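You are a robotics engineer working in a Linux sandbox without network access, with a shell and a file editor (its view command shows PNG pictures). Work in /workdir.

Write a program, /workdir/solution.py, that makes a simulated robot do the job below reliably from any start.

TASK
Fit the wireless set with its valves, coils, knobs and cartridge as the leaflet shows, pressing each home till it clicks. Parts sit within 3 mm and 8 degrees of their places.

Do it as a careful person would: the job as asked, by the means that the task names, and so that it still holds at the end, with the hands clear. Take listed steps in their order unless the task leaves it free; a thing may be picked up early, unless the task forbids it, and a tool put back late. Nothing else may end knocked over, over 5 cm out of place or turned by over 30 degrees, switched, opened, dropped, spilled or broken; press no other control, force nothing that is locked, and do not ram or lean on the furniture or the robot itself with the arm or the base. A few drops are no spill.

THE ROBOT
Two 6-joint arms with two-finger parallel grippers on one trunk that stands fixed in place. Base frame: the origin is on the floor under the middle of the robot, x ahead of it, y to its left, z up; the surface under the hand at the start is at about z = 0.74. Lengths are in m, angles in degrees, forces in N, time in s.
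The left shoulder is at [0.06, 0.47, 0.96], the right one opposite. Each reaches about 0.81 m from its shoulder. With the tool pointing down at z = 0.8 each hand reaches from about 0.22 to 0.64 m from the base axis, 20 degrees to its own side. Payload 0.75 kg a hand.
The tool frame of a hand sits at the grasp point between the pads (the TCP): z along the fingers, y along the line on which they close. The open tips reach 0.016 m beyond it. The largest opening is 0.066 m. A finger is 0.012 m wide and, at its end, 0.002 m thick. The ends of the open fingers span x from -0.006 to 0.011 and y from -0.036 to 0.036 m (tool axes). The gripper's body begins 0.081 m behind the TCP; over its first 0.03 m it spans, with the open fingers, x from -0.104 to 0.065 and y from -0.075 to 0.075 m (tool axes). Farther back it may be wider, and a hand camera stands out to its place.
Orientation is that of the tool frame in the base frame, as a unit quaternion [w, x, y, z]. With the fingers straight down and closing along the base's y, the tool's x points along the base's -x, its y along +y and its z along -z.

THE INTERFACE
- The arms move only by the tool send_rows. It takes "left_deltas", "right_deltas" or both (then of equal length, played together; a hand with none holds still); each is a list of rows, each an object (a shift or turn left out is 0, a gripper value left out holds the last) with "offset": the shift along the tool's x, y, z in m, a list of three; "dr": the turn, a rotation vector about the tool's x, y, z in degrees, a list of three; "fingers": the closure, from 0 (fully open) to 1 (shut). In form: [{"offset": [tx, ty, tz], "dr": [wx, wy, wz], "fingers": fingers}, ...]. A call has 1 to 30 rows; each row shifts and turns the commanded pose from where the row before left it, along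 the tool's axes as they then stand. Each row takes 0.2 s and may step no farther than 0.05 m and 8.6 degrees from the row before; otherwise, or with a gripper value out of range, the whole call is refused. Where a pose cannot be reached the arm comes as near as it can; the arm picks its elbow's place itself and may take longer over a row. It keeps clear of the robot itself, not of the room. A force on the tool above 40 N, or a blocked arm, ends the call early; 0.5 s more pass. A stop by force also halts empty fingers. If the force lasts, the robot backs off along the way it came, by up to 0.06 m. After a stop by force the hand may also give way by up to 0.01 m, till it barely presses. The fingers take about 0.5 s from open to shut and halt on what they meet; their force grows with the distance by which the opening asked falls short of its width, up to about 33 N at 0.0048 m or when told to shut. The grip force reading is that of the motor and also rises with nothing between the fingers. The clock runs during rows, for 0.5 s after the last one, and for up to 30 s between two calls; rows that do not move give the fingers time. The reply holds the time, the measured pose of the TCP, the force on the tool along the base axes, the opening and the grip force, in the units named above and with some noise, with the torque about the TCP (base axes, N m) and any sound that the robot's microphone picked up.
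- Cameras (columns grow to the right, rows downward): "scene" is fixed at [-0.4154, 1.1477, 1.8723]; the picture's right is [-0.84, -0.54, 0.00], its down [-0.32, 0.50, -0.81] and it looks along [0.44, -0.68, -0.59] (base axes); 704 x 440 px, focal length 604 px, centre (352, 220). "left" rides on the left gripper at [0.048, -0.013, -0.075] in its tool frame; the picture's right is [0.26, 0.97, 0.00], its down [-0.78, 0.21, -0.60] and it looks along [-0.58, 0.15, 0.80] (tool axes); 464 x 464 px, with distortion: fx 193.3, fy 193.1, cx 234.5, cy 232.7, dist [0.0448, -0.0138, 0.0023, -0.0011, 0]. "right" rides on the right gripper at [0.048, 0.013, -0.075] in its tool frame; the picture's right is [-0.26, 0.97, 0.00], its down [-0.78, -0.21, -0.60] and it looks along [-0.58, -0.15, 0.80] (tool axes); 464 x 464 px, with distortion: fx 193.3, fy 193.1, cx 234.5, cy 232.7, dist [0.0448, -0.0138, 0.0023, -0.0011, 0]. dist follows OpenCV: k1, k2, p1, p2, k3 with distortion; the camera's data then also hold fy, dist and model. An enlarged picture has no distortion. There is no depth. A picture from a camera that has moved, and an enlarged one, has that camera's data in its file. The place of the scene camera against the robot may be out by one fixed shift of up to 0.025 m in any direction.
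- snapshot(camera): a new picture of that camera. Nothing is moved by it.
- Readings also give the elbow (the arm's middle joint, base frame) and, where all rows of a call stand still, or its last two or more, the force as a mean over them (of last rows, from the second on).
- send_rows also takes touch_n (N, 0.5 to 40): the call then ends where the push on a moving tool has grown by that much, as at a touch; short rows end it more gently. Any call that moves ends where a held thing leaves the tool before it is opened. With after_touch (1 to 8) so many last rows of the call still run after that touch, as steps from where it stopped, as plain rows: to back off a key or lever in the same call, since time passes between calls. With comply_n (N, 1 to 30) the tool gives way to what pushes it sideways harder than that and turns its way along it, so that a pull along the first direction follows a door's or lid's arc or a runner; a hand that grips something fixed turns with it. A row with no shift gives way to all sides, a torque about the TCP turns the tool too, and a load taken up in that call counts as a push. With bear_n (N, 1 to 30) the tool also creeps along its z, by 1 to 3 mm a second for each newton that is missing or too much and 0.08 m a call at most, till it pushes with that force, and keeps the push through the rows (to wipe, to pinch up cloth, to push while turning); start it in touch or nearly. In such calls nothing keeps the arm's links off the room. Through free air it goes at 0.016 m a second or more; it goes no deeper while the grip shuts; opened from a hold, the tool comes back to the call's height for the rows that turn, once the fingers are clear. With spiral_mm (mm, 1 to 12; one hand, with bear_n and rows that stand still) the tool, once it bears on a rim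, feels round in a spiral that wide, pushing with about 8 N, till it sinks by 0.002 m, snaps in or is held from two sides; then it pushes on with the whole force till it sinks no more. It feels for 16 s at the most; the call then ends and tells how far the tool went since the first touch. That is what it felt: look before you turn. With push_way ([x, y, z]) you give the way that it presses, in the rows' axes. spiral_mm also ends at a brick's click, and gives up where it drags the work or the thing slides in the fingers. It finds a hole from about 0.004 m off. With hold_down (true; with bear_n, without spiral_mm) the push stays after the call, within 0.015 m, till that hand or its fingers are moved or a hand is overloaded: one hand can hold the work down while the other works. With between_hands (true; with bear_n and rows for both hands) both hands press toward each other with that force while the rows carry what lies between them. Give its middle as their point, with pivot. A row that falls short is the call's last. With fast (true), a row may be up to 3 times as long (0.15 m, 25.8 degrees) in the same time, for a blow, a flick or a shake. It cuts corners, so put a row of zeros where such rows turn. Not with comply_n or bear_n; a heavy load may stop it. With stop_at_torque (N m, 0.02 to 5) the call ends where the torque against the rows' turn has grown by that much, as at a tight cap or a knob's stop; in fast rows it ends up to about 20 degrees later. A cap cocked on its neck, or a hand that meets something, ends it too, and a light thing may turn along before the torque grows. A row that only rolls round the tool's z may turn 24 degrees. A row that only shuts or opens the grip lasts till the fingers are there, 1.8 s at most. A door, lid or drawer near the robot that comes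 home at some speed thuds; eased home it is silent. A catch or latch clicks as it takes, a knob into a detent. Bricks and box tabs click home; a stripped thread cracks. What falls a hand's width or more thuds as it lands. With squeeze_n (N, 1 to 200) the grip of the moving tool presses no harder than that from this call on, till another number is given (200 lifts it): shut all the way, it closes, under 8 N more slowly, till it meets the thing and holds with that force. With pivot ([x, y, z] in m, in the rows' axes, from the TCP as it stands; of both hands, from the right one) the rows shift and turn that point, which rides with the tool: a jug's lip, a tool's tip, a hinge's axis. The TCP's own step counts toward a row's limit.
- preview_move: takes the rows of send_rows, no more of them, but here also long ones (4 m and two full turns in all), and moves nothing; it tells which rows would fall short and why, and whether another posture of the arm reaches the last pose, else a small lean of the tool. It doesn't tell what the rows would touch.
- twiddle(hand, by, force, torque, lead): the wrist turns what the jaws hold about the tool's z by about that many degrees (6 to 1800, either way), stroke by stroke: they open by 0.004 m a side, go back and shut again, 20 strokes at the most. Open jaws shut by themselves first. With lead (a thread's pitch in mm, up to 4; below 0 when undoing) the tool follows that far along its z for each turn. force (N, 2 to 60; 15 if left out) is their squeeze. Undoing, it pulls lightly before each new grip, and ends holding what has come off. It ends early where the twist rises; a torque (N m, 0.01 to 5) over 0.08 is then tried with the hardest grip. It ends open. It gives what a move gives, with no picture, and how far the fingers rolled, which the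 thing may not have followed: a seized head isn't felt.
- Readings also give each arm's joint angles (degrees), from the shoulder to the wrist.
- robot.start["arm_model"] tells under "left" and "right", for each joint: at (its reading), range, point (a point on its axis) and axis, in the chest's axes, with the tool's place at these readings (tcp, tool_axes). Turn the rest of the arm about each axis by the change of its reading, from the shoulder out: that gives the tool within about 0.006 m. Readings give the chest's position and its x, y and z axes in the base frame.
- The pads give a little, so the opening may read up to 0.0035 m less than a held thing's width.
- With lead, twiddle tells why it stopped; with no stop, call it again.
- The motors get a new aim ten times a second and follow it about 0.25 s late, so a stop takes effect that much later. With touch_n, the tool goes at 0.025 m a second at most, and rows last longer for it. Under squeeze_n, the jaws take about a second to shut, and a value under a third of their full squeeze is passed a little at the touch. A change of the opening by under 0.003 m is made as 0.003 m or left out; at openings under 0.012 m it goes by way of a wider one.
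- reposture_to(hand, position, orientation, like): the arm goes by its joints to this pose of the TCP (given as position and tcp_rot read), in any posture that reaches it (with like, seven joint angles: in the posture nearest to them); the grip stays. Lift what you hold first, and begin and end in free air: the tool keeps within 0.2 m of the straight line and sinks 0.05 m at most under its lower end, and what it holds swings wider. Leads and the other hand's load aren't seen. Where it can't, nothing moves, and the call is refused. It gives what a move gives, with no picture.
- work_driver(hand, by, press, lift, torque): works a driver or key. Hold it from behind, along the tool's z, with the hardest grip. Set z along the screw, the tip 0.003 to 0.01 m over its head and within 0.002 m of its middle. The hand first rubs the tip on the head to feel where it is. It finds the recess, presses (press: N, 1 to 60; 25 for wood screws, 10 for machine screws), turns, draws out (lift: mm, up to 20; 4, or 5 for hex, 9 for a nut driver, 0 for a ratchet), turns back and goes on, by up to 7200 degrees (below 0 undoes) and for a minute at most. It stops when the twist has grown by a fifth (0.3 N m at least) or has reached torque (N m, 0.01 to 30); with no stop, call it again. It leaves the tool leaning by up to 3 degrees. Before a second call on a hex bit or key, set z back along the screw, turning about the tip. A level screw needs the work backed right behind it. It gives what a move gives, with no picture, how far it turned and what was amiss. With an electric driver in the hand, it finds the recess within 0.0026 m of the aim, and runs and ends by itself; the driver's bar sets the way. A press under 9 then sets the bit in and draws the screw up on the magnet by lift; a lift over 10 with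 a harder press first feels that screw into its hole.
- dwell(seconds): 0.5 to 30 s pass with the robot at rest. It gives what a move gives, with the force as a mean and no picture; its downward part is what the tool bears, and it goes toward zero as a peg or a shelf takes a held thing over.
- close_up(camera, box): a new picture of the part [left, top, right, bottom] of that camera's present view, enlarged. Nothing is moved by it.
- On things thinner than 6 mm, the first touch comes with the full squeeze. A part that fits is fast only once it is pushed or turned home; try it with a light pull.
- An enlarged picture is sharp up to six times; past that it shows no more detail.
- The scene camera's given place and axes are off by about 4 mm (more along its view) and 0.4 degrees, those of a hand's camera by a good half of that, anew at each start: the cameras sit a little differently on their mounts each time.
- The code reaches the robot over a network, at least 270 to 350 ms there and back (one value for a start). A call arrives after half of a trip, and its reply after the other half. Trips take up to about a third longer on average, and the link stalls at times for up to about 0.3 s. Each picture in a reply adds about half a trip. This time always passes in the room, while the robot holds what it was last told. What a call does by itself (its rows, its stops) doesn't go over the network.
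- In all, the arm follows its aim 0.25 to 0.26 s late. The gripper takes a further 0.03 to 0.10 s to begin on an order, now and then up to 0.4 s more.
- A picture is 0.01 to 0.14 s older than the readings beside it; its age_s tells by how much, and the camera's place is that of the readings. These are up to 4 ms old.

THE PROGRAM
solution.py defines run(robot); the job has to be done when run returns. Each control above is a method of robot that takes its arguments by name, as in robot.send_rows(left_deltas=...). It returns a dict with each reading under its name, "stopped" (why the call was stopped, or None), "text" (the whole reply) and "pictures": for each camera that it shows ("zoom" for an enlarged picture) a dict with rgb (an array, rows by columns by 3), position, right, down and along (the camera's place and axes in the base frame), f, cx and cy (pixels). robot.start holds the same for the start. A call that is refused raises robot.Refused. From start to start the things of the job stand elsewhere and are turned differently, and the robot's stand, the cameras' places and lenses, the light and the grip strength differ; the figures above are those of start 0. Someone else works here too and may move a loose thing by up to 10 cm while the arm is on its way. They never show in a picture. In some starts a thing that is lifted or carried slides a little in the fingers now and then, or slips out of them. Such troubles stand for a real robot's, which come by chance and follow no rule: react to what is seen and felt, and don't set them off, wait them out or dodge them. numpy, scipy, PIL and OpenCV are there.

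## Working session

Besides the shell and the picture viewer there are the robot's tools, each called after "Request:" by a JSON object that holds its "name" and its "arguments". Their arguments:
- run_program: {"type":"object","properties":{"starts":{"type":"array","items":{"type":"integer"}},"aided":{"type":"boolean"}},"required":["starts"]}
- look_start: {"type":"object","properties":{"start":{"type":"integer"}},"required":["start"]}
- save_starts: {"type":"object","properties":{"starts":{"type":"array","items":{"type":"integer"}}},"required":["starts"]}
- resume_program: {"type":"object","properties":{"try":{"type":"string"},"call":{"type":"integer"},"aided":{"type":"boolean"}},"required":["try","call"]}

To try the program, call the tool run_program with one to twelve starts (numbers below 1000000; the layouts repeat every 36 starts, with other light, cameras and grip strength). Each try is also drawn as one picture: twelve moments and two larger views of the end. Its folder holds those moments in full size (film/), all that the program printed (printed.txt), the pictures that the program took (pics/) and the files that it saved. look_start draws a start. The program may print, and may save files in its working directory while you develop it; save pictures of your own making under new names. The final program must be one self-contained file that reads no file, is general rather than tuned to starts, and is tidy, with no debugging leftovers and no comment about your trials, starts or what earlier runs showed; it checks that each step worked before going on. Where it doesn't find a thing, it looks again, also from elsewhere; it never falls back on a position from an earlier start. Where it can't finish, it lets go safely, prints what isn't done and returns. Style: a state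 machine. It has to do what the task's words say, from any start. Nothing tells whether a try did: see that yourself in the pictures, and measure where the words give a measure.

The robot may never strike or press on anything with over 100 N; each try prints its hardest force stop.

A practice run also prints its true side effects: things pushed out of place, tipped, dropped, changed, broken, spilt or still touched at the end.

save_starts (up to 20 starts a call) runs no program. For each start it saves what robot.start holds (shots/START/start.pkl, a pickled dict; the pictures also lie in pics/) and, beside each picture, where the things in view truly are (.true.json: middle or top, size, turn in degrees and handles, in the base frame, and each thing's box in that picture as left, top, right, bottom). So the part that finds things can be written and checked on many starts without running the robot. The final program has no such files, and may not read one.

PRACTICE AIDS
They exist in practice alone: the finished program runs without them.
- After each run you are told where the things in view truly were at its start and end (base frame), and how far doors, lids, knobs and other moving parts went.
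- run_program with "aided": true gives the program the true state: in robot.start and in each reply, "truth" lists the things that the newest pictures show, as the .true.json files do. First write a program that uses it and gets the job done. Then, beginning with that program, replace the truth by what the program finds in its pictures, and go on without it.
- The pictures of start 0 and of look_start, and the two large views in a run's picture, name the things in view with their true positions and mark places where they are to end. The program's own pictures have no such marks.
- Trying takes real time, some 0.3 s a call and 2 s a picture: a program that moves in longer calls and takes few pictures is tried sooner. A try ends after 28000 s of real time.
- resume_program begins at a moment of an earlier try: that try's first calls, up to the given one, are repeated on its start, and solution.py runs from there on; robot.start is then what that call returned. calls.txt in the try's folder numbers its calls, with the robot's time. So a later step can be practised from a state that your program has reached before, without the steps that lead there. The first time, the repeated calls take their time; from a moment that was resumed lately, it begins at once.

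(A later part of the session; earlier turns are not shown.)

```bash
cd /workdir; cat src/e_scene.py
```

```text
# ---------------------------------------------------------------- what is where

class Thing:
    """Its pose is kept against what it was seen from or is fixed to, so that it gains from later calibration."""

    def __init__(self, kind):
        self.kind, self.range, self.merit, self.seat = kind, np.inf, 0.0, None

    def fix(self, base, T):
        self.base, self.local = base, inverse(base()) @ T

    def sighted(self, view, fit):
        sight = fit.T[:3, 3] - view.T[:3, 3]
        onto_table = sight * (TABLE_Z - fit.T[2, 3]) / sight[2] * (self.kind in BLOCKS)
        self.fix(lambda: view.arm.camera(view.read, view.arm.errors), moved(fit.T, onto_table))
        self.range, self.merit = norm(self.middle - view.T[:3, 3]), merit(fit)

    @property
    def T(self):
        return self.base() @ self.local

    @property
    def middle(self):
        return apply(self.T, self.kind.middle)

    def yields_to(self, other):
        """Whether this is a poorer reading of the same spot."""
        inside = np.abs(apply(inverse(other.T), self.middle) - other.kind.middle) < np.ptp(other.kind.shape.corners, axis=0) / 2
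        rivals = self.kind is other.kind or self.kind in BLOCKS and other.kind in BLOCKS
        return rivals and not self.seat and self.merit < other.merit and inside[:2 if self.kind in BLOCKS else 3].all()


class Seat:
    """A place in the set for one part."""

    def __init__(self, kind, local):
        self.kind, self.local, self.thing = kind, local, None
        self.home, self.pushes = False, 0


class Scene:
    """The set, the table's bounds (near, far, right, left) and the things found so far."""

    def __init__(self, arms):
        self.calibration, self.things = Calibration(arms), []
        self.seats = [Seat(kind, local) for kind in PARTS for local in kind.seats]
        self.bounds, self.bound_ranges = np.array([0.17, 0.83, -0.7, 0.5]), np.full(4, np.inf)
        self.doubted = False

    def place_of(self, seat):
        return self.calibration.T @ seat.local

    def next_seats(self):
        """The unfinished seats of the leaflet's first unfinished step."""
        steps = ([seat for seat in self.seats if seat.kind in step and not seat.home] for step in STEPS)
        return next((seats for seats in steps if seats), [])

    def put(self, thing, seat, offset):
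        """Note that a part stands in this seat."""
        thing.base, thing.local = lambda: self.calibration.T, seat.local @ offset
        thing.seat, seat.thing = seat, thing

    def vacate(self, seat):
        """Note that the part in this seat counts as loose again."""
        seat.thing.seat, seat.thing, seat.pushes = None, None, 0

    def lacks(self, kind):
        return sum(thing.kind is kind for thing in self.things) < kind.count

    def loose(self, kind):
        return [thing for thing in self.things if thing.kind is kind and thing.seat is None]

    def bodies(self, without=None):
        """The kinds and poses of all that is known, but for one thing or a list of them."""
        return ([(RADIO, self.calibration.T)] if self.calibration.places else []) + [
            (thing.kind, thing.T) for thing in self.things if thing not in np.ravel(without)]

    def room(self, without=None, filled=()):
        return Room(self.bodies(without) + [(seat.kind, self.place_of(seat)) for seat in filled], self.bounds)

    def others(self, view, without=None, radio=None):
        """The shapes that may hide something in this view or lie behind it; radio is where the view shows the set."""
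        amend = np.eye(4) if radio is None else radio @ inverse(self.calibration.T)
        return [(gripper_shape(view.width), view.T @ inverse(view.arm.mount))] + [
            (kind.shape, amend @ T) for kind, T in self.bodies(without) if kind is not without]

    def hidden(self, view, kinds):
        """The pixels taken up by the hand, the seated parts and all things of these kinds."""
        return view.covered(self.others(view)[:1] + [(kind.envelope, T) for kind, T in self.bodies() if kind in kinds]
                            + [(thing.kind.envelope, thing.T) for thing in self.things if thing.seat])

    def fit_set(self, views, guess, doubt):
        """The set's pose in views taken from one place, from a guess that is good to doubt (mm)."""
        others = self.others(views[0], RADIO)
        seen = Edges(views[0], RADIO.shape, guess, others).points
        frame = guess @ pose(p=seen.mean(0) if len(seen) else RADIO.middle)
        return match(views, RADIO, guess, doubt * np.array([1, 1, 0.7, 0.2, 0.2, 0.25]), others, frame)

    def calibrate(self, views, fit):
        arm, T = views[0].arm, fit.T
        jump = norm(apply(T, RADIO.middle) - apply(self.calibration.T, RADIO.middle)) if self.calibration.places else 0
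        fit = Fit(views, RADIO.shape, T, [0.03] * 3 + [0.1] * 3, self.others(views[0], RADIO), 1.5 * MM)
        self.calibration.add(views[0], fit, set_moved=self.calibration.count(arm) > 1 and jump > 30 * MM)
        for view in views:
            view.T = arm.camera(view.read, arm.errors)

    def sight_set(self, view):
        """Find the set in a whole view and calibrate on it; tells whether it showed."""
        hidden, fits = self.hidden(view, ()), []
        if self.calibration.places:
            if colour_score(view, RADIO, self.calibration.T, hidden)[1].mean() < 0.15:
                return False
            fits.append(self.fit_set([view], self.calibration.T, 10 if self.calibration.count(view.arm) else 22))
        if not fits or fits[0].support < 0.7:
            guesses = [fit.T for fit in fits] + candidates(view, RADIO, hidden, (0.2, 0.7, -0.4, 0.3))
            fits += [self.fit_set([view], guess, 12) for guess in guesses]
        fit, views = max(fits, key=merit, default=None), [view]
        if fit and fit.support > 0.5 and fit.count > 70:
            views.append(view.arm.look(apply(fit.T, fit.edges[0].points.mean(0)), 0.3))
            fit = self.fit_set(views, fit.T, 4)
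            if fit.support > 0.65:
                self.calibrate(views, fit)
                return True
        return False

    def sight_round(self, arm, point, size, last=None):
        """A whole and an enlarged view of a place on the set, and the set's pose in them.

        last is the pose as it was just seen from nearby; it stands where little of the set shows.
        """
        views = [arm.look(), arm.look(point, size)]
        if last is not None:
            spread, frame = np.repeat([1.5 * MM, 0.6 * DEG], 3), pose(p=point)
            fit = Fit(views, RADIO.shape, last, spread, self.others(views[0], RADIO, last), 2.5 * MM, frame)
            say('   set tracked', views[0].n, mm(inverse(frame) @ fit.T @ inverse(last) @ frame), '%.2f %d' % (fit.support, fit.count))
            if fit.support > 0.6:
                return views, fit.T
        guess = self.calibration.T if last is None else last
        fit = self.fit_set(views, guess, 7)
        if fit.support < 0.6:
            fit = max(fit, self.fit_set(views, self.calibration.T, 14), key=merit)
        say('   set', views[0].n, mm(inverse(self.calibration.T) @ fit.T), '%.2f %d' % (fit.support, fit.count))
        near = norm(apply(fit.T @ inverse(guess), point) - point) < 35 * MM
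        if near and fit.count > 30 and fit.support > np.interp(fit.count, (30, 50, 120), (0.8, 0.6, 0.45)):
            return views, fit.T
        due = len(Edges(views[0], RADIO.shape, guess, self.others(views[0], RADIO, guess)).points)
        if due > 100 and (last is None or not near or fit.support < 0.25):
            self.doubted = True
            raise Trouble("the set is not where it was")
        return views, guess

    def sight_edges(self, view):
        """Update those bounds of the table that this view shows from nearer than before."""
        lines = np.arange(0.05, 1.05, 5 * MM), np.arange(-0.85, 0.65, 5 * MM)
        grid, eye = box(*lines, (TABLE_Z,)).reshape(len(lines[0]), -1, 3), view.T[:3, 3]
        wood = view.read_off(np.where(self.hidden(view, KINDS), np.nan, view.likeness("wood pine brown")), grid)
        wood[norm(grid - eye) > 0.65] = np.nan
        for k, (axis, outward, least) in enumerate(((0, -1, -0.33), (0, 1, 0.78), (1, -1, 0.55), (1, 1, 0.4))):
            low, high = self.bounds[2:] if axis == 0 else self.bounds[:2]
            strip = np.compress((lines[1 - axis] > low + 0.04) & (lines[1 - axis] < high - 0.04), wood, 1 - axis)
            seen = np.isfinite(strip).sum(1 - axis)
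            share = np.where(seen > 15, np.nansum(strip, 1 - axis) / np.maximum(seen, 1), np.nan)
            step = np.nan_to_num(np.convolve(share, np.repeat([-1, 1], 4) * outward / 4, "same"))
            step *= (lines[axis] * outward > least) & (np.roll(share, -3 * outward) < 0.15)
            edge = lines[axis][step.argmax()] - 2.5 * MM
            distance = np.hypot(edge - eye[axis], eye[2] - TABLE_Z)
            if step.max() > 0.5 and distance < self.bound_ranges[k]:
                self.bounds[k], self.bound_ranges[k] = edge, distance

    def measure(self, arm, kind, guess, thing=None):
        """An enlarged view of a thing that lies about here, and its best fit."""
        view, tilt = arm.look(apply(guess, kind.middle), 1.5 * kind.size + 0.02), 8 if kind is VALVE else 2
        return view, match([view], kind, guess, (9, 9, 5, tilt, tilt, 10), self.others(view, thing))

    def confirm(self, arm, thing):
        """Measure a part anew; tells whether it is still there."""
        view, fit = self.measure(arm, thing.kind, thing.T, thing)
        if merit(fit) < 0.6:
            fit = max(fit, match([view], thing.kind, thing.T, (9, 9, 10, 20, 20, 10), self.others(view, thing)), key=merit)
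            say('  loosely %.2f' % merit(fit))
        if merit(fit) > 0.48:
            thing.sighted(view, fit)
        return merit(fit) > 0.48

    def observe(self, arm, wanted=()):
        """Look from where the arm is: refit what is in sight, add what is new and forget what is gone."""
        view = arm.look()
        self.sight_set(view)
        if not self.calibration.count(arm):
            return
        for kind in KINDS[1:]:
            larger = [RADIO] if kind is LEAFLET else [RADIO, LEAFLET] + BLOCKS[:2] * (kind is BLOCKS[2])
            hidden, confirmed = self.hidden(view, larger), set()
            for guess in candidates(view, kind, hidden, self.bounds):
                middle = apply(guess, kind.middle)
                distance = norm(middle - view.T[:3, 3])
                thing = next((t for t in self.loose(kind) if norm(t.middle - middle) < 0.35 * kind.size), None)
                confirmed.add(thing)
                if distance < (0.8 * thing.range if thing else 0.55) or thing and thing.merit < 0.7 and distance < 0.4:
                    zoom, fit = self.measure(arm, kind, guess, thing)
                    if merit(fit) > (0.8 * thing.merit if thing else 0.45):
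                        thing = thing or Thing(kind)
                        thing.sighted(zoom, fit)
                        confirmed.add(thing)
                        self.things += [thing] * (thing not in self.things)
            for thing in set(self.loose(kind)) - confirmed:
                names, points = kind.probes[0]
                own = view.read_off(np.where(hidden, np.nan, view.likeness(names)), apply(thing.T, points))
                if np.nan_to_num(own, nan=1).mean() < 0.2 and norm(thing.middle - view.T[:3, 3]) < 0.3:
                    self.things.remove(thing)
        for kind in wanted:
            self.find_strays(view, kind)
        self.things = [thing for thing in self.things if not any(thing.yields_to(other) for other in self.things)]
        self.sight_edges(view)

    def find_strays(self, view, kind):
        """Look for a missing part that lies askew or on top of something."""
        room, eye = self.room(), view.T[:3, 3]
        known, points = self.others(view), []
        for ray in odd_spots(view, kind, known, self.hidden(view, [LEAFLET])):
            line = eye + np.arange(0.08, 0.5, 2 * MM)[:, None] * ray
            gaps = np.minimum(room.gaps(line), line[:, 2] - TABLE_Z)
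            near = (gaps < kind.tell_height) & (np.minimum.accumulate(gaps) > 0)
            points += [point for point in line[1:][near[1:] & ~near[:-1]] if self.on_table(point[None], 0) and ray[2] < -0.3]
        for point in points[:5]:
            if self.lacks(kind):
                zoom = view.arm.look(point, 1.2 * kind.size + 2 * norm(kind.tell - kind.middle) + 0.02)
                fit = match_any_way(zoom, kind, unit(point - eye), point[2] - kind.tell_height, self.others(zoom))
                say('  stray', zoom.n, kind.name, point / MM, fit and apply(fit.T, kind.middle) / MM, fit and 'tilt %.0f merit %.2f' % (np.arccos(fit.T[2, 2]) / DEG, merit(fit)))
                fit and overlay('stray', zoom, [(kind.shape, fit.T, self.others(zoom))])
                if fit and merit(fit) > 0.52:
                    self.things.append(Thing(kind))
                    self.things[-1].sighted(zoom, fit)

    def on_table(self, points, margin):
        return np.all((points[:, :2] > self.bounds[::2] + margin) & (points[:, :2] < self.bounds[1::2] - margin))

    def free_spots(self, room, kind):
        """Resting poses for a part, well clear of everything."""
        x0, x1, y0, y1 = self.bounds + np.array([1, -1, 1, -1]) * (kind.size / 2 + 15 * MM)
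        points = box(np.arange(x0, min(x1, 0.62), 0.02), np.arange(y0, y1, 0.02), (TABLE_Z + 0.01,))
        gaps, spots = room.gaps(points) - kind.size / 2, []
        while len(points) and gaps.max() > 12 * MM and len(spots) < 50:
            spots.append(points[np.argmax(np.minimum(gaps, 0.05) - 0.1 * np.abs(points[:, 1]))] * (1, 1, 0))
            apart = norm(points[:, :2] - spots[-1][:2]) > 0.03 + 0.1 * abs(spots[-1][1])
            points, gaps = points[apart], gaps[apart]
        rests = kind.resting(combined(all_round(12 if len(kind.headings) > 1 else 6), kind.lying))
        return moved(rests, np.reshape(spots, (-1, 1, 3))).reshape(-1, 4, 4)
```

```bash
cd /workdir; cat src/e_find.py; cat src/c_models.py
```

```text
# ---------------------------------------------------------------- finding things in pictures

def colour_score(view, kind, poses, hidden):
    """How well the kind's probes show their colours at these poses, and the share of each group that is in sight."""
    score, sight = 1.0, []
    for names, points in kind.probes:
        values = view.read_off(np.where(hidden, np.nan, view.likeness(names)), apply(poses, points))
        seen = np.isfinite(values).mean(-1)
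        score = score * (np.nan_to_num(values).mean(-1) + 0.5 * (1 - seen))
        sight.append(seen)
    return score ** (1 / len(kind.probes)), np.array(sight)


def candidates(view, kind, hidden, area):
    """Poses within the area (x0, x1, y0, y1) at which the colours suggest such a thing on the table, best first."""
    names, points = kind.probes[0]
    rests = kind.resting(kind.headings @ kind.lying[0])
    keys = apply(rests, points.mean(0))
    grid = np.stack(np.meshgrid(np.arange(*area[:2], kind.pitch), np.arange(*area[2:], kind.pitch), [0]), -1)[:, :, 0]
    key_colour = np.nan_to_num(view.read_off(view.likeness(names) * ~hidden, grid + keys[:, 2].mean() * UP))
    seeds = grid[ndimage.uniform_filter(key_colour, int(25 * MM / kind.pitch) | 1) > 0.18]
    seeds = seeds[::1 + len(seeds) * len(rests) // 150000]
    poses = moved(rests, seeds[:, None] - keys * (1, 1, 0)).reshape(-1, 4, 4)
    scores = [colour_score(view, kind, batch, hidden) for batch in batches(poses, 10000)]
    score = np.concatenate([score * (sight.min(0) > 0.3) for score, sight in scores])
    good = np.flatnonzero(score > kind.least)
    poses, found = poses[good[np.argsort(-score[good])]], []
    while len(poses) and len(found) <= kind.count:
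        found.append(poses[0])
        poses = poses[norm(apply(poses, kind.middle) - apply(poses[0], kind.middle)) > 0.35 * kind.size]
    return found


def odd_spots(view, kind, known, hidden):
    """Rays along which the part's telling colour shows although nothing known has it there, best first."""
    expected, tell = view.render(known), kind.tell_colour
    colour, *spread = CLASSES[tell]
    alike = norm((hue(expected) - hue(colour)) / spread) < 2.2
    layer = view.likeness(tell) * ~view.spread(alike & np.any(expected != WOOD, -1), 2)
    if kind is KNOB:
        layer = np.maximum(layer, 3 * view.likeness("marks") * ~view.spread(np.any(expected != PANEL, -1), 2))
    width = {KNOB: 16, VALVE: 5, CARTRIDGE: 3}.get(kind, 12)
    layer = cv2.GaussianBlur((layer * ~hidden).astype(np.float32), (0, 0), width)
    rows, columns = np.nonzero((layer == ndimage.maximum_filter(layer, 25)) & (layer > 0.15))
    return unit(view.rays(np.c_[columns, rows][np.argsort(-layer[rows, columns])]))


def match_any_way(view, kind, ray, floor, others):
    """The best fit of a part whose telling point is seen along this ray, however it rests on a floor of that height."""
    eye, fits = view.T[:3, 3], []
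    shifts = box(*[np.linspace(-9, 9, 11) * kind.size / 70] * 2, (0,))
    for turned, tilt in ((kind.steady, 3), (kind.askew, 12)):
        rough = []
        for T in kind.resting(turned, floor):
            tell = apply(T, kind.tell)
            distance = (tell[2] - eye[2]) / ray[2]
            T = moved(T, eye + distance * ray - tell)
            edges = Edges(view, kind.shape, T, others, spacing=5)
            edges.thin_out(120)
            if len(edges.points) > 12:
                blur = float(np.clip(np.round(1 * MM * view.f / distance), 1, 8))
                scores = np.average(edges.agreement(edges.pixels(moved(T, shifts)), blur), 1, edges.weights)
                rough.append((scores.max(), moved(T, shifts[scores.argmax()])))
        fits += [match([view], kind, T, (5, 5, 3 + tilt / 2, tilt, tilt, 9), others, pose(p=apply(T, kind.tell)))
                 for _, T in sorted(rough, key=lambda pair: -pair[0])[:4]]
        if max(map(merit, fits), default=0) > 0.7:
            break
    return max(fits, key=merit, default=None)


def level_frame(kind, T):
    """Upright axes at the thing's middle, with x along its own z axis if that lies flat."""
    along = T[:3, 2] if abs(T[2, 2]) < 0.8 else T[:3, 0]
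    return pose(rot(2, heading(along)), apply(T, kind.middle))


def merit(fit):
    return fit.support * min(fit.count / 60, 1)


def match(views, kind, guess, spread, others, frame=None, spun=True):
    """A kind's pose in views taken from one place; spread is the doubt of the guess along and about frame."""
    frame, spread = level_frame(kind, guess) if frame is None else frame, np.array(spread) * np.repeat([MM, DEG], 3)
    start = seek(views[0], kind.shape, guess, spread, others, frame)[0]
    fit = Fit(views, kind.shape, guess, spread, others, 0.3 * spread[:3].max(), frame, start)
    if spun and len(kind.spins) > 1 and fit.support_of(kind.marks)[0] < 0.6:
        outlines = [Edges(views[-1], kind.shape, fit.T @ spin, others, only=kind.marks) for spin in kind.spins]
        blur = 1.4 if kind in (KNOB, VALVE) else 3.0
        scores = [np.sum(e.agreement(e.pixels(fit.T @ spin), blur) - 0.3) if len(e.points) > 3 else 0
                  for e, spin in zip(outlines, kind.spins)]
        spin = kind.spins[np.argmax(scores - norm(to_step(kind.spins)[:, 3:]))]
        guess, fit.T = guess @ spin, fit.T @ spin
    return Fit(views, kind.shape, guess, spread, others, 0.15 * spread[:3].max(), frame, fit.T)


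def match_seated(views, kind, place, others):
    """The pose of a part that stands upright in its seat, at whatever height."""
    heights = np.arange(-1 * MM, kind.travel + 1 * MM, 0.4 * MM)
    poses = place @ moved((kind.spins if kind is KNOB else np.eye(4)[None])[:, None], heights[:, None] * UP).reshape(-1, 4, 4)
    edges = Edges(views[-1], kind.shape, moved(place, 2 * MM * UP), others)
    best = np.average(edges.agreement(edges.pixels(poses), 1.4), 1, edges.weights).argmax() if len(edges.points) > 3 else 0
    return Fit(views, kind.shape, poses[best], np.repeat([0.5 * MM, 3 * MM, 2 * DEG], (2, 1, 3)), others, 1.2 * MM)


# ---------------------------------------------------------------- what things look like (mm)

PANEL_Z, SOCKET_Z = 66, 78
COIL_SOCKETS = {"red coil": (-152, 45), "green coil": (-103, 45)}
VALVE_SOCKETS = [(-20, 50), (55, 50), (130, 50)]
SPINDLES = [(-105, -45), (105, -45)]
CLIPS = (0, -45)
COIL_PINS = [(0, -9), (0, 9)]
VALVE_PINS = [(x, y) for x in (-7, 7) for y in (-7, 7)]
LEAFLET_LEAN = rot(1, -62 * DEG)


def socket_solids(at, half, pins, colour):
    x, y = at
    body = box((x - half[0], x + half[0]), (y - half[1], y + half[1]), (PANEL_Z, SOCKET_Z))
    return [(body, colour, 1)] + [(dot((x + a, y + b), 2.3, SOCKET_Z), HOLE, 1) for a, b in pins]


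def set_shape():
    solids = [(box((-190, 190), (-105, 105), (0, 8)), BROWN, 0), (box((-184, 184), (-99, 99), (8, 64)), BROWN, 0),
              (box((-177.7, 177.7), (-92.7, 92.7), (PANEL_Z - 0.1, PANEL_Z)), PANEL, 0.3)]
    solids += socket_solids(COIL_SOCKETS["red coil"], (11, 19), COIL_PINS, RED)
    solids += socket_solids(COIL_SOCKETS["green coil"], (11, 19), COIL_PINS, GREEN)
    for at in VALVE_SOCKETS:
        solids += socket_solids(at, (18, 18), VALVE_PINS, IVORY)
    for x, y in SPINDLES:
        solids += [(decal([(x - 4.2, -6.9), (x + 4.2, -6.9), (x, -14.3)], PANEL_Z), IVORY, 1),
                   (lathe([(8.85, PANEL_Z), (8.85, 68.5)], (x, y)), BRASS, 0.5),
                   (lathe([(2.95, 68.5), (2.95, 81), (1.6, 84)], (x, y), 12), BRASS, 0.5)]
    clip = [box((14.6, 22.7), (-9.8, 9.8), (PANEL_Z, 69.6)), box((24.6, 26.4), (-5.6, 5.6), (PANEL_Z, 76.8)),
            box((15.8, 21.4), (6.45, 9.35), (69.6, 76.1)), box((15.8, 21.4), (-9.35, -6.45), (69.6, 76.1))]
    return Shape(solids + [(points * (side, 1, 1) + (*CLIPS, 0), BRASS, 0.5) for points in clip for side in (-1, 1)])


def pin_solids(pins, length):
    return [(lathe([(0.5, -length), (1.8, 3 - length), (1.8, 0)], at, 10), BRASS, 1) for at in pins]


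def valve_shape():
    return Shape(pin_solids(VALVE_PINS, 12) + [
        (lathe([(15, 0), (15, 21.5)], sides=32), BROWN, 1),
        (lathe([(12.5, 21.5), (18.8, 48), (19.3, 55), (14.7, 71.5)]), GLASS, 0.3),
        (lathe([(14.5, 71.5), (11.5, 81), (5, 87.5)]), STEEL, 0.1)])


def coil_shape(colour):
    ring = np.stack(np.split(lathe([(r, x) for r in (12.8, 27) for x in (-7.85, 7.85)], (0, 41.3), 24, 0), 4), 1)
    return Shape(pin_solids(COIL_PINS, 12) + [(box((-8.1, 8.1), (-16.3, 16.3), (0, 16.7)), BLACK, 1)]
                 + [(np.vstack([ring[k - 1], ring[k]]), colour, 1) for k in range(24)])


def knob_shape():
    ticks = [decal([(r, w) for r in (22.5 if k % 3 else 21.4, 26.6) for w in (-0.45, 0.45)], 4.25) @ rot(2, k * 10 * DEG).T
             for k in range(36)]
    return Shape([(lathe([(28, 0), (28, 4.25)], sides=36), BLACK, 1), (lathe([(15.3, 4.25), (15.3, 23)]), BLACK, 1)]
                 + [(tick, IVORY, 0.4) for tick in ticks])


def cartridge_shape():
    return Shape([(lathe([(5.37, -14.45), (5.37, 14.45)], axis=0), YELLOW, 1)]
                 + [(lathe([(5.87, 14.45 * side), (5.87, 22.8 * side)], axis=0), STEEL, 0.6) for side in (-1, 1)])


def leaflet_shape():
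    pictures = [[(s, y) for s in (25.5, 101.5) for y in (-57.5, -195)],
                [(56.5, 93.5), (105, 68.5), (75, -43), (62.5, -43.5), (23, -17.5)],
                [(184, 196.5), (217, 177.5), (197.5, 106.5), (189, 105.5), (161.5, 124)]]
    stand = np.vstack([box((0, 190), (-210, 210), (0,)), on_leaflet((300,), (-210, 210))])
    return Shape([(stand, IVORY, 0.3)] + [(decal(outline, 0.1) @ LEAFLET_LEAN.T, BLACK, 1) for outline in pictures])


def on_leaflet(up, across):
    return box(up, across, (0,)) @ LEAFLET_LEAN.T


def gripper_shape(width):
    """Everything of the hand that may hide things from its camera."""
    half = width / 2 / MM
    sections = [(17, (-6.5, 6.5), 0, 2.5), (-25, (-19, 16), 3.6, 15), (-54, (-30, 28), 6.2, 27), (-80, (-22, 22), 9, 29)]
    fingers = [np.concatenate([box(x, (side * (half + inner), side * (half + outer)), (z,))
                               for z, x, inner, outer in sections]) for side in (-1, 1)]
    return Shape([(points, BLACK, 0) for points in fingers + [box((-36, 24), (-77, 77), (-140, -79))]])


# ---------------------------------------------------------------- kinds of things

DOWN = np.diag([-1.0, 1.0, -1.0])


def slab(x, y, z):
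    """A box as an obstacle: its pose, half sizes and corner radius."""
    low, high = np.array([x, y, z], float).T * MM
    return pose(p=(low + high) / 2), (high - low) / 2, 0.0


def drum(radius, span, at=(0, 0), axis=2):
    """A cylinder as an obstacle."""
    T = pose(np.roll(np.eye(3), axis + 1, 0), np.roll([*at, np.mean(span)], axis + 1) * MM)
    return T, np.array([0, 0, np.ptp(span) / 2]) * MM, radius * MM


def turns(axis, degrees):
    return rot(axis, np.asarray(degrees, float) * DEG)


def combined(*factors):
    """All products of one turn from each factor."""
    product = np.eye(3)[None]
    for factor in factors:
        product = (product[:, None] @ np.reshape(factor, (1, -1, 3, 3))).reshape(-1, 3, 3)
    return product


def all_round(count):
    return turns(2, np.arange(count) * 360 / count)


def tilted(degrees, headings):
    """Turns by these angles from upright, towards that many sides."""
    return combined(all_round(headings), turns(1, degrees))


def rim(half_x, half_y, z):
    """Points along the sides of a rectangle."""
    t = np.linspace(-0.9, 0.9, 5)
    return np.vstack([box(t * half_x, (-half_y, half_y), (z,)), box((-half_x, half_x), t * half_y, (z,))])


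class Kind:
    """What one kind of thing looks like and how much room it takes.

    probes are groups of points with the colours that they should show, the most telling group first;
    least is the score that they have to reach; lying are the turns in which it usually lies, apart from its heading.
    """

    def __init__(self, name, shape, bulk, probes, headings, count=1, lying=np.eye(3), pitch=8 * MM, least=0.6):
        self.name, self.shape, self.bulk, self.count, self.pitch, self.least = name, shape, bulk, count, pitch, least
        self.probes = [(names, np.asarray(points, float) * MM) for names, points in probes]
        self.lying, self.headings = np.reshape(lying, (-1, 3, 3)), turns(2, headings)
        self.envelope = Shape([(shape.corners / MM, BLACK, 0)])
        self.middle, self.size = shape.middle, 2 * shape.radius
        self.spins = np.eye(4)[None]

    def resting(self, R, floor=TABLE_Z):
        """Poses with these turns that touch the floor, with the middle over the origin."""
        lowest = (R[..., 2, :] @ self.shape.corners.T).min(-1)
        return pose(R, np.concatenate([-(R @ self.middle)[..., :2], (floor - lowest)[..., None]], -1))


class Part(Kind):
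    """A kind that goes into the set.

    seats: its places (mm), entered straight down over the length travel.
    symmetry: the turns that leave it the same; spins: those that only the solids marks tell apart.
    steady, askew: the turns in which it may come to rest after a fall, on a flat or on an edge of something.
    tell: the point that then gives it away, its usual height, and the colour there.
    grips: (turn of the tool, held point, its depth along the fingers, the width there, cost at the seat).
    balls: cover it while it is carried.
    handle: (point, height of the fingertips over it, their push, whether it rolls) for drawing it along the table.
    """

    def __init__(self, *basics, seats, travel, symmetry, steady, askew, tell, grips, balls, handle,
                 spins=np.eye(4)[None], marks=slice(0, 0), tip=0, push_width=0, catch=1.5, mouth=0, axis=2, **options):
        super().__init__(*basics, pitch=4 * MM, **options)
        self.seats, self.travel, self.catch, self.axis = pose(p=np.array(seats) * MM), travel * MM, catch * MM, axis
        self.tip, self.top, self.push_width = tip * MM * UP, self.shape.corners[:, 2].max() * UP, push_width * MM
        self.symmetry, self.spins, self.marks, self.steady, self.askew = pose(symmetry), spins, marks, steady, askew
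        self.tell, self.tell_height, self.tell_colour = np.array(tell[0]) * MM, tell[1] * MM, tell[2]
        self.balls, self.handle, self.mouth = np.array(balls, float) * MM, handle, mouth * MM
        R, point, depth, width, cost = (np.array(column, float) for column in zip(*grips))
        self.grips = self.symmetry[:, None] @ pose(R, (point - R[..., 2] * depth[:, None]) * MM)
        self.widths, self.costs = width * MM, cost
        slants = np.arccos(R[np.isfinite(cost), axis, 2])
        self.slants = slants.min() - 9 * DEG, slants.max() + 7 * DEG


def leaning(lean, R=np.eye(3)):
    return R @ rot(1, -lean * DEG) @ DOWN


def carrying(R=np.eye(3)):
    """Turns of the tool over a part that lies on its side, with the camera at either end."""
    return [leaning(lean, R) @ rot(2, half_turn) for lean in range(45, 136, 15) for half_turn in (0, np.pi)]


def block_kind(name, length, breadth, height, face, places=(), pins=()):
    """A wooden holder; face is the height of its broad top."""
    x, y = length / 2, breadth / 2
    solids = [(box((-x, x), (-y, y), (0, face)), WOOD, 0), (box((-x, x), (-y, y), (face, face + 0.03)), PINE, 1)]
    holes = [(dot((at + a, b), 2.7, face + 0.03), HOLE, 3) for at in places for a, b in pins]
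    return Kind(name, Shape(solids + holes), [slab((-x, x), (-y, y), (0, height))],
                [("pine", rim(x - 6, y - 6, face)), ("wood", rim(x + 10, y + 10, face))], range(0, 180, 6),
                pitch=np.clip(breadth / 9, 4, 8) * MM, least=0.45)


def coil_kind(name, colour):
    ring, flat = np.array([0, 0, 41.5]), turns(1, 91)
    return Part(name, coil_shape(colour), [drum(26.8, (-9, 9), (0, 41.5), 0), slab((-8, 8), (-16, 16), (-8, 16))],
                [(name.split()[0], lathe([(20, 0)], (0, 41.5), 12, 0)), ("grey", box((-3,), (-10, 0, 10), (4, 10))),
                 ("wood pine", lathe([(37, 0)], (0, 41.5), 10, 0)[:5])],
                range(0, 360, 12), lying=flat, seats=[(*COIL_SOCKETS[name], SOCKET_Z)], travel=11.3, tip=-11.3,
                symmetry=turns(2, (0, 180)), steady=combined(all_round(30), [flat, turns(0, 74.5)]),
                askew=combined(all_round(18), turns(1, (25, 58)), all_round(6), flat), tell=(ring, 12, name.split()[0]),
                grips=[(leaning(lean, turns(0, swing)), (-2, 0, 41.5), 10, 52, ((lean - 45) / 30) ** 2 + abs(swing) / 60)
                       for lean in (10, 25, 40, 50, 60, 70) for swing in range(-36, 37, 18)]
                + [(R, (-2, 0, 41.5), 10, 52, np.inf) for swing in range(-36, 37, 12) for R in carrying(turns(0, swing))]
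                + [(R, ring + turns(0, swing) @ (-2, 19, 0), 11, 16, np.inf)
                   for swing in range(-30, 211, 15) for R in carrying(turns(0, swing))]
                + [(R, (-1, 0, 8), 10, 32, np.inf) for R in carrying()]
                + [(R, ring - 17 * R[:, 2], 6, 17, np.inf) for R in carrying(turns(2, 90))],
                handle=(ring * MM, 3.5 * MM, 2, False),
                spins=pose(turns(0, range(0, 360, 4)), ring * MM) @ pose(p=-ring * MM), marks=slice(0, 3),
                balls=[(0, y, z, 12) for y, z in ((-8, 0), (8, 0), (-14, 30), (14, 30), (-14, 52), (14, 52))])


RADIO = Kind("set", set_shape(),
             [slab((-190, 190), (-105, 105), (0, 8)), slab((-184, 184), (-99, 99), (0, PANEL_Z)),
              slab((-163, -92), (26, 64), (0, SOCKET_Z))]
             + [slab((x - 18, x + 18), (y - 18, y + 18), (0, SOCKET_Z)) for x, y in VALVE_SOCKETS]
             + [drum(3, (0, 84), at) for at in SPINDLES] + [slab(x, (-55, -35), (0, 77)) for x in ((-26, -15), (15, 26))],
             [("red", box((-157, -147), (33, 45, 57), (SOCKET_Z,))), ("green", box((-108, -98), (33, 45, 57), (SOCKET_Z,))),
              ("white", box((-30, -10, 45, 65, 120, 140), (38, 62), (SOCKET_Z,))),
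              ("grey", box((-160, -65, 17, 92, 163), (-70, 5, 80), (PANEL_Z,)))], range(0, 360, 3), pitch=6 * MM)

LEAFLET = Kind("leaflet", leaflet_shape(),
               [(pose(rot(1, 28 * DEG), np.array([141, 0, 95]) * MM), np.array([80, 212, 150]) * MM, 0.0)],
               [("grey brown", np.vstack([on_leaflet((35, 63, 93), (-68, -100, -150, -185)), on_leaflet((55, 66), (-25, 0, 35, 60))])),
                ("white", np.vstack([on_leaflet((15,), range(-190, 200, 40)), on_leaflet((113,), (-180, -130, -70, -40, 90)),
                                     on_leaflet((150, 228), (120, 150, 185)), on_leaflet((35, 90), (-50, -203))])),
                ("grey brown", np.vstack([on_leaflet((188,), (120, 150, 180)), on_leaflet((160, 205), (20, 55, 85))]))],
               range(-18, 19, 3))

BLOCKS = [block_kind("coil block", 150, 80, 25, 25, (-35, 35), COIL_PINS),
          block_kind("valve block", 210, 70, 25, 25, (-75, 0, 75), VALVE_PINS), block_kind("cartridge rest", 50, 30, 12, 7)]

CARTRIDGE = Part("cartridge", cartridge_shape(), [drum(6, (-23, 23), axis=0)],
                 [("yellow", box((-10, -5, 0, 5, 10), (-1.5, 1.5), (0,))), ("grey white", box((-18, 18), (-1, 1), (1,))),
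                  ("wood pine", box((-18, 0, 18), (-14, 14), (0,)))],
                 range(0, 180, 10), seats=[(*CLIPS, 76)], travel=6.3, push_width=4, catch=1.1, axis=0,
                 symmetry=combined(turns(2, (0, 180)), turns(0, range(0, 360, 15))),
                 steady=np.vstack([tilted([0], 36), tilted([90], 1)]), askew=tilted([20, 50], 24), tell=((0, 0, 0), 8, "yellow"),
                 grips=[(leaning(lean), (0, 0, 0), 12.5, 11, abs(lean + 15) / 40) for lean in (-25, -15, 0, 15, 25)]
                 + [(leaning(lean), (0, 0, 0), 14, 11, np.inf) for lean in (-35, 40)]
                 + [(leaning(lean), (0, 0, 0), 10, 11, np.inf) for lean in (-60, 60)],
                 balls=[(x, 0, 0, 6) for x in (-18, 0, 18)], handle=(np.zeros(3), 5.5 * MM, 4, True))

KNOB = Part("knob", knob_shape(), [drum(28, (0, 4)), drum(15.5, (0, 23))],
            [("grey white", np.vstack([lathe([(r, 4)], sides=r // 2) for r in (10, 20)])),
             ("wood pine", lathe([(37, 2)], sides=14))],
            [0], count=2, seats=[(*at, 69) for at in SPINDLES], travel=14,
            symmetry=all_round(24), spins=pose(turns(2, range(-14, 15, 2))), marks=slice(2, 38), tell=((0, 0, 8), 10, "grey"),
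            steady=np.vstack([tilted([0, 180], 1), tilted([124], 24)]), askew=tilted([20, 45, 80, 155], 12),
            grips=[(leaning(lean), (0, 0, 14 + min(abs(lean), 20) / 9), 9, 30.5, ((lean - 10) / 35) ** 2) for lean in range(-20, 51, 10)]
            + [(leaning(lean), (0, 0, 17), 11, 30.5, np.inf) for lean in range(-45, 56, 10)]
            + [(leaning(side * lean), (0, 0, 2), 9, 56, np.inf) for lean in range(70, 151, 20) for side in (-1, 1)],
            balls=[(*point[:2], 4, 7) for point in lathe([(22, 0)], sides=8)], handle=(11.5 * MM * UP, 11.5 * MM, 5, False))

VALVE = Part("valve", valve_shape(), [drum(10, (-12, 0)), drum(15, (0, 84)), drum(19, (42, 64))],
             [("brown", box((0,), (-7, 0, 7), (5, 10, 16))), ("grey white", box((0,), (-6, 6), (32, 43, 54, 65, 76))),
              ("wood pine", box((8,), (-31, 31), (5, 30, 55, 80)))],
             range(0, 360, 10), count=3, lying=combined(turns(1, 86), turns(2, (0, 30, 60))), seats=[(*at, SOCKET_Z) for at in VALVE_SOCKETS],
             travel=11.3, tip=-11.3, push_width=8, catch=1.8, mouth=2.1, symmetry=all_round(4), spins=pose(turns(2, range(-48, 45, 6))), marks=slice(0, 4),
             steady=np.vstack([tilted([0], 1), tilted([86], 36)]), askew=tilted([35, 62, 110], 24), tell=((0, 0, 11), 17, "brown"),
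             grips=[(leaning(lean, turns(2, spin)), (0, 0, 53), 6, 38, ((lean - 50) / 22) ** 2)
                    for lean in (40, 50, 60, 70) for spin in range(0, 90, 10)]
             + [(R, (0, 0, z), 8, width, np.inf) for z, width in ((53, 38), (12, 30), (32, 31))
                for spin in range(0, 90, 15) for R in carrying(turns(2, spin))],
             balls=[(0, 0, -3, 11), (0, 0, 12, 16), (0, 0, 50, 19), (0, 0, 73, 15)], handle=(53 * MM * UP, 19 * MM, 3, True))

STEPS = [[CARTRIDGE], [KNOB], [coil_kind("red coil", RED), coil_kind("green coil", GREEN)], [VALVE]]
PARTS = [kind for step in STEPS for kind in step]
KINDS = [RADIO, LEAFLET] + BLOCKS + PARTS
```

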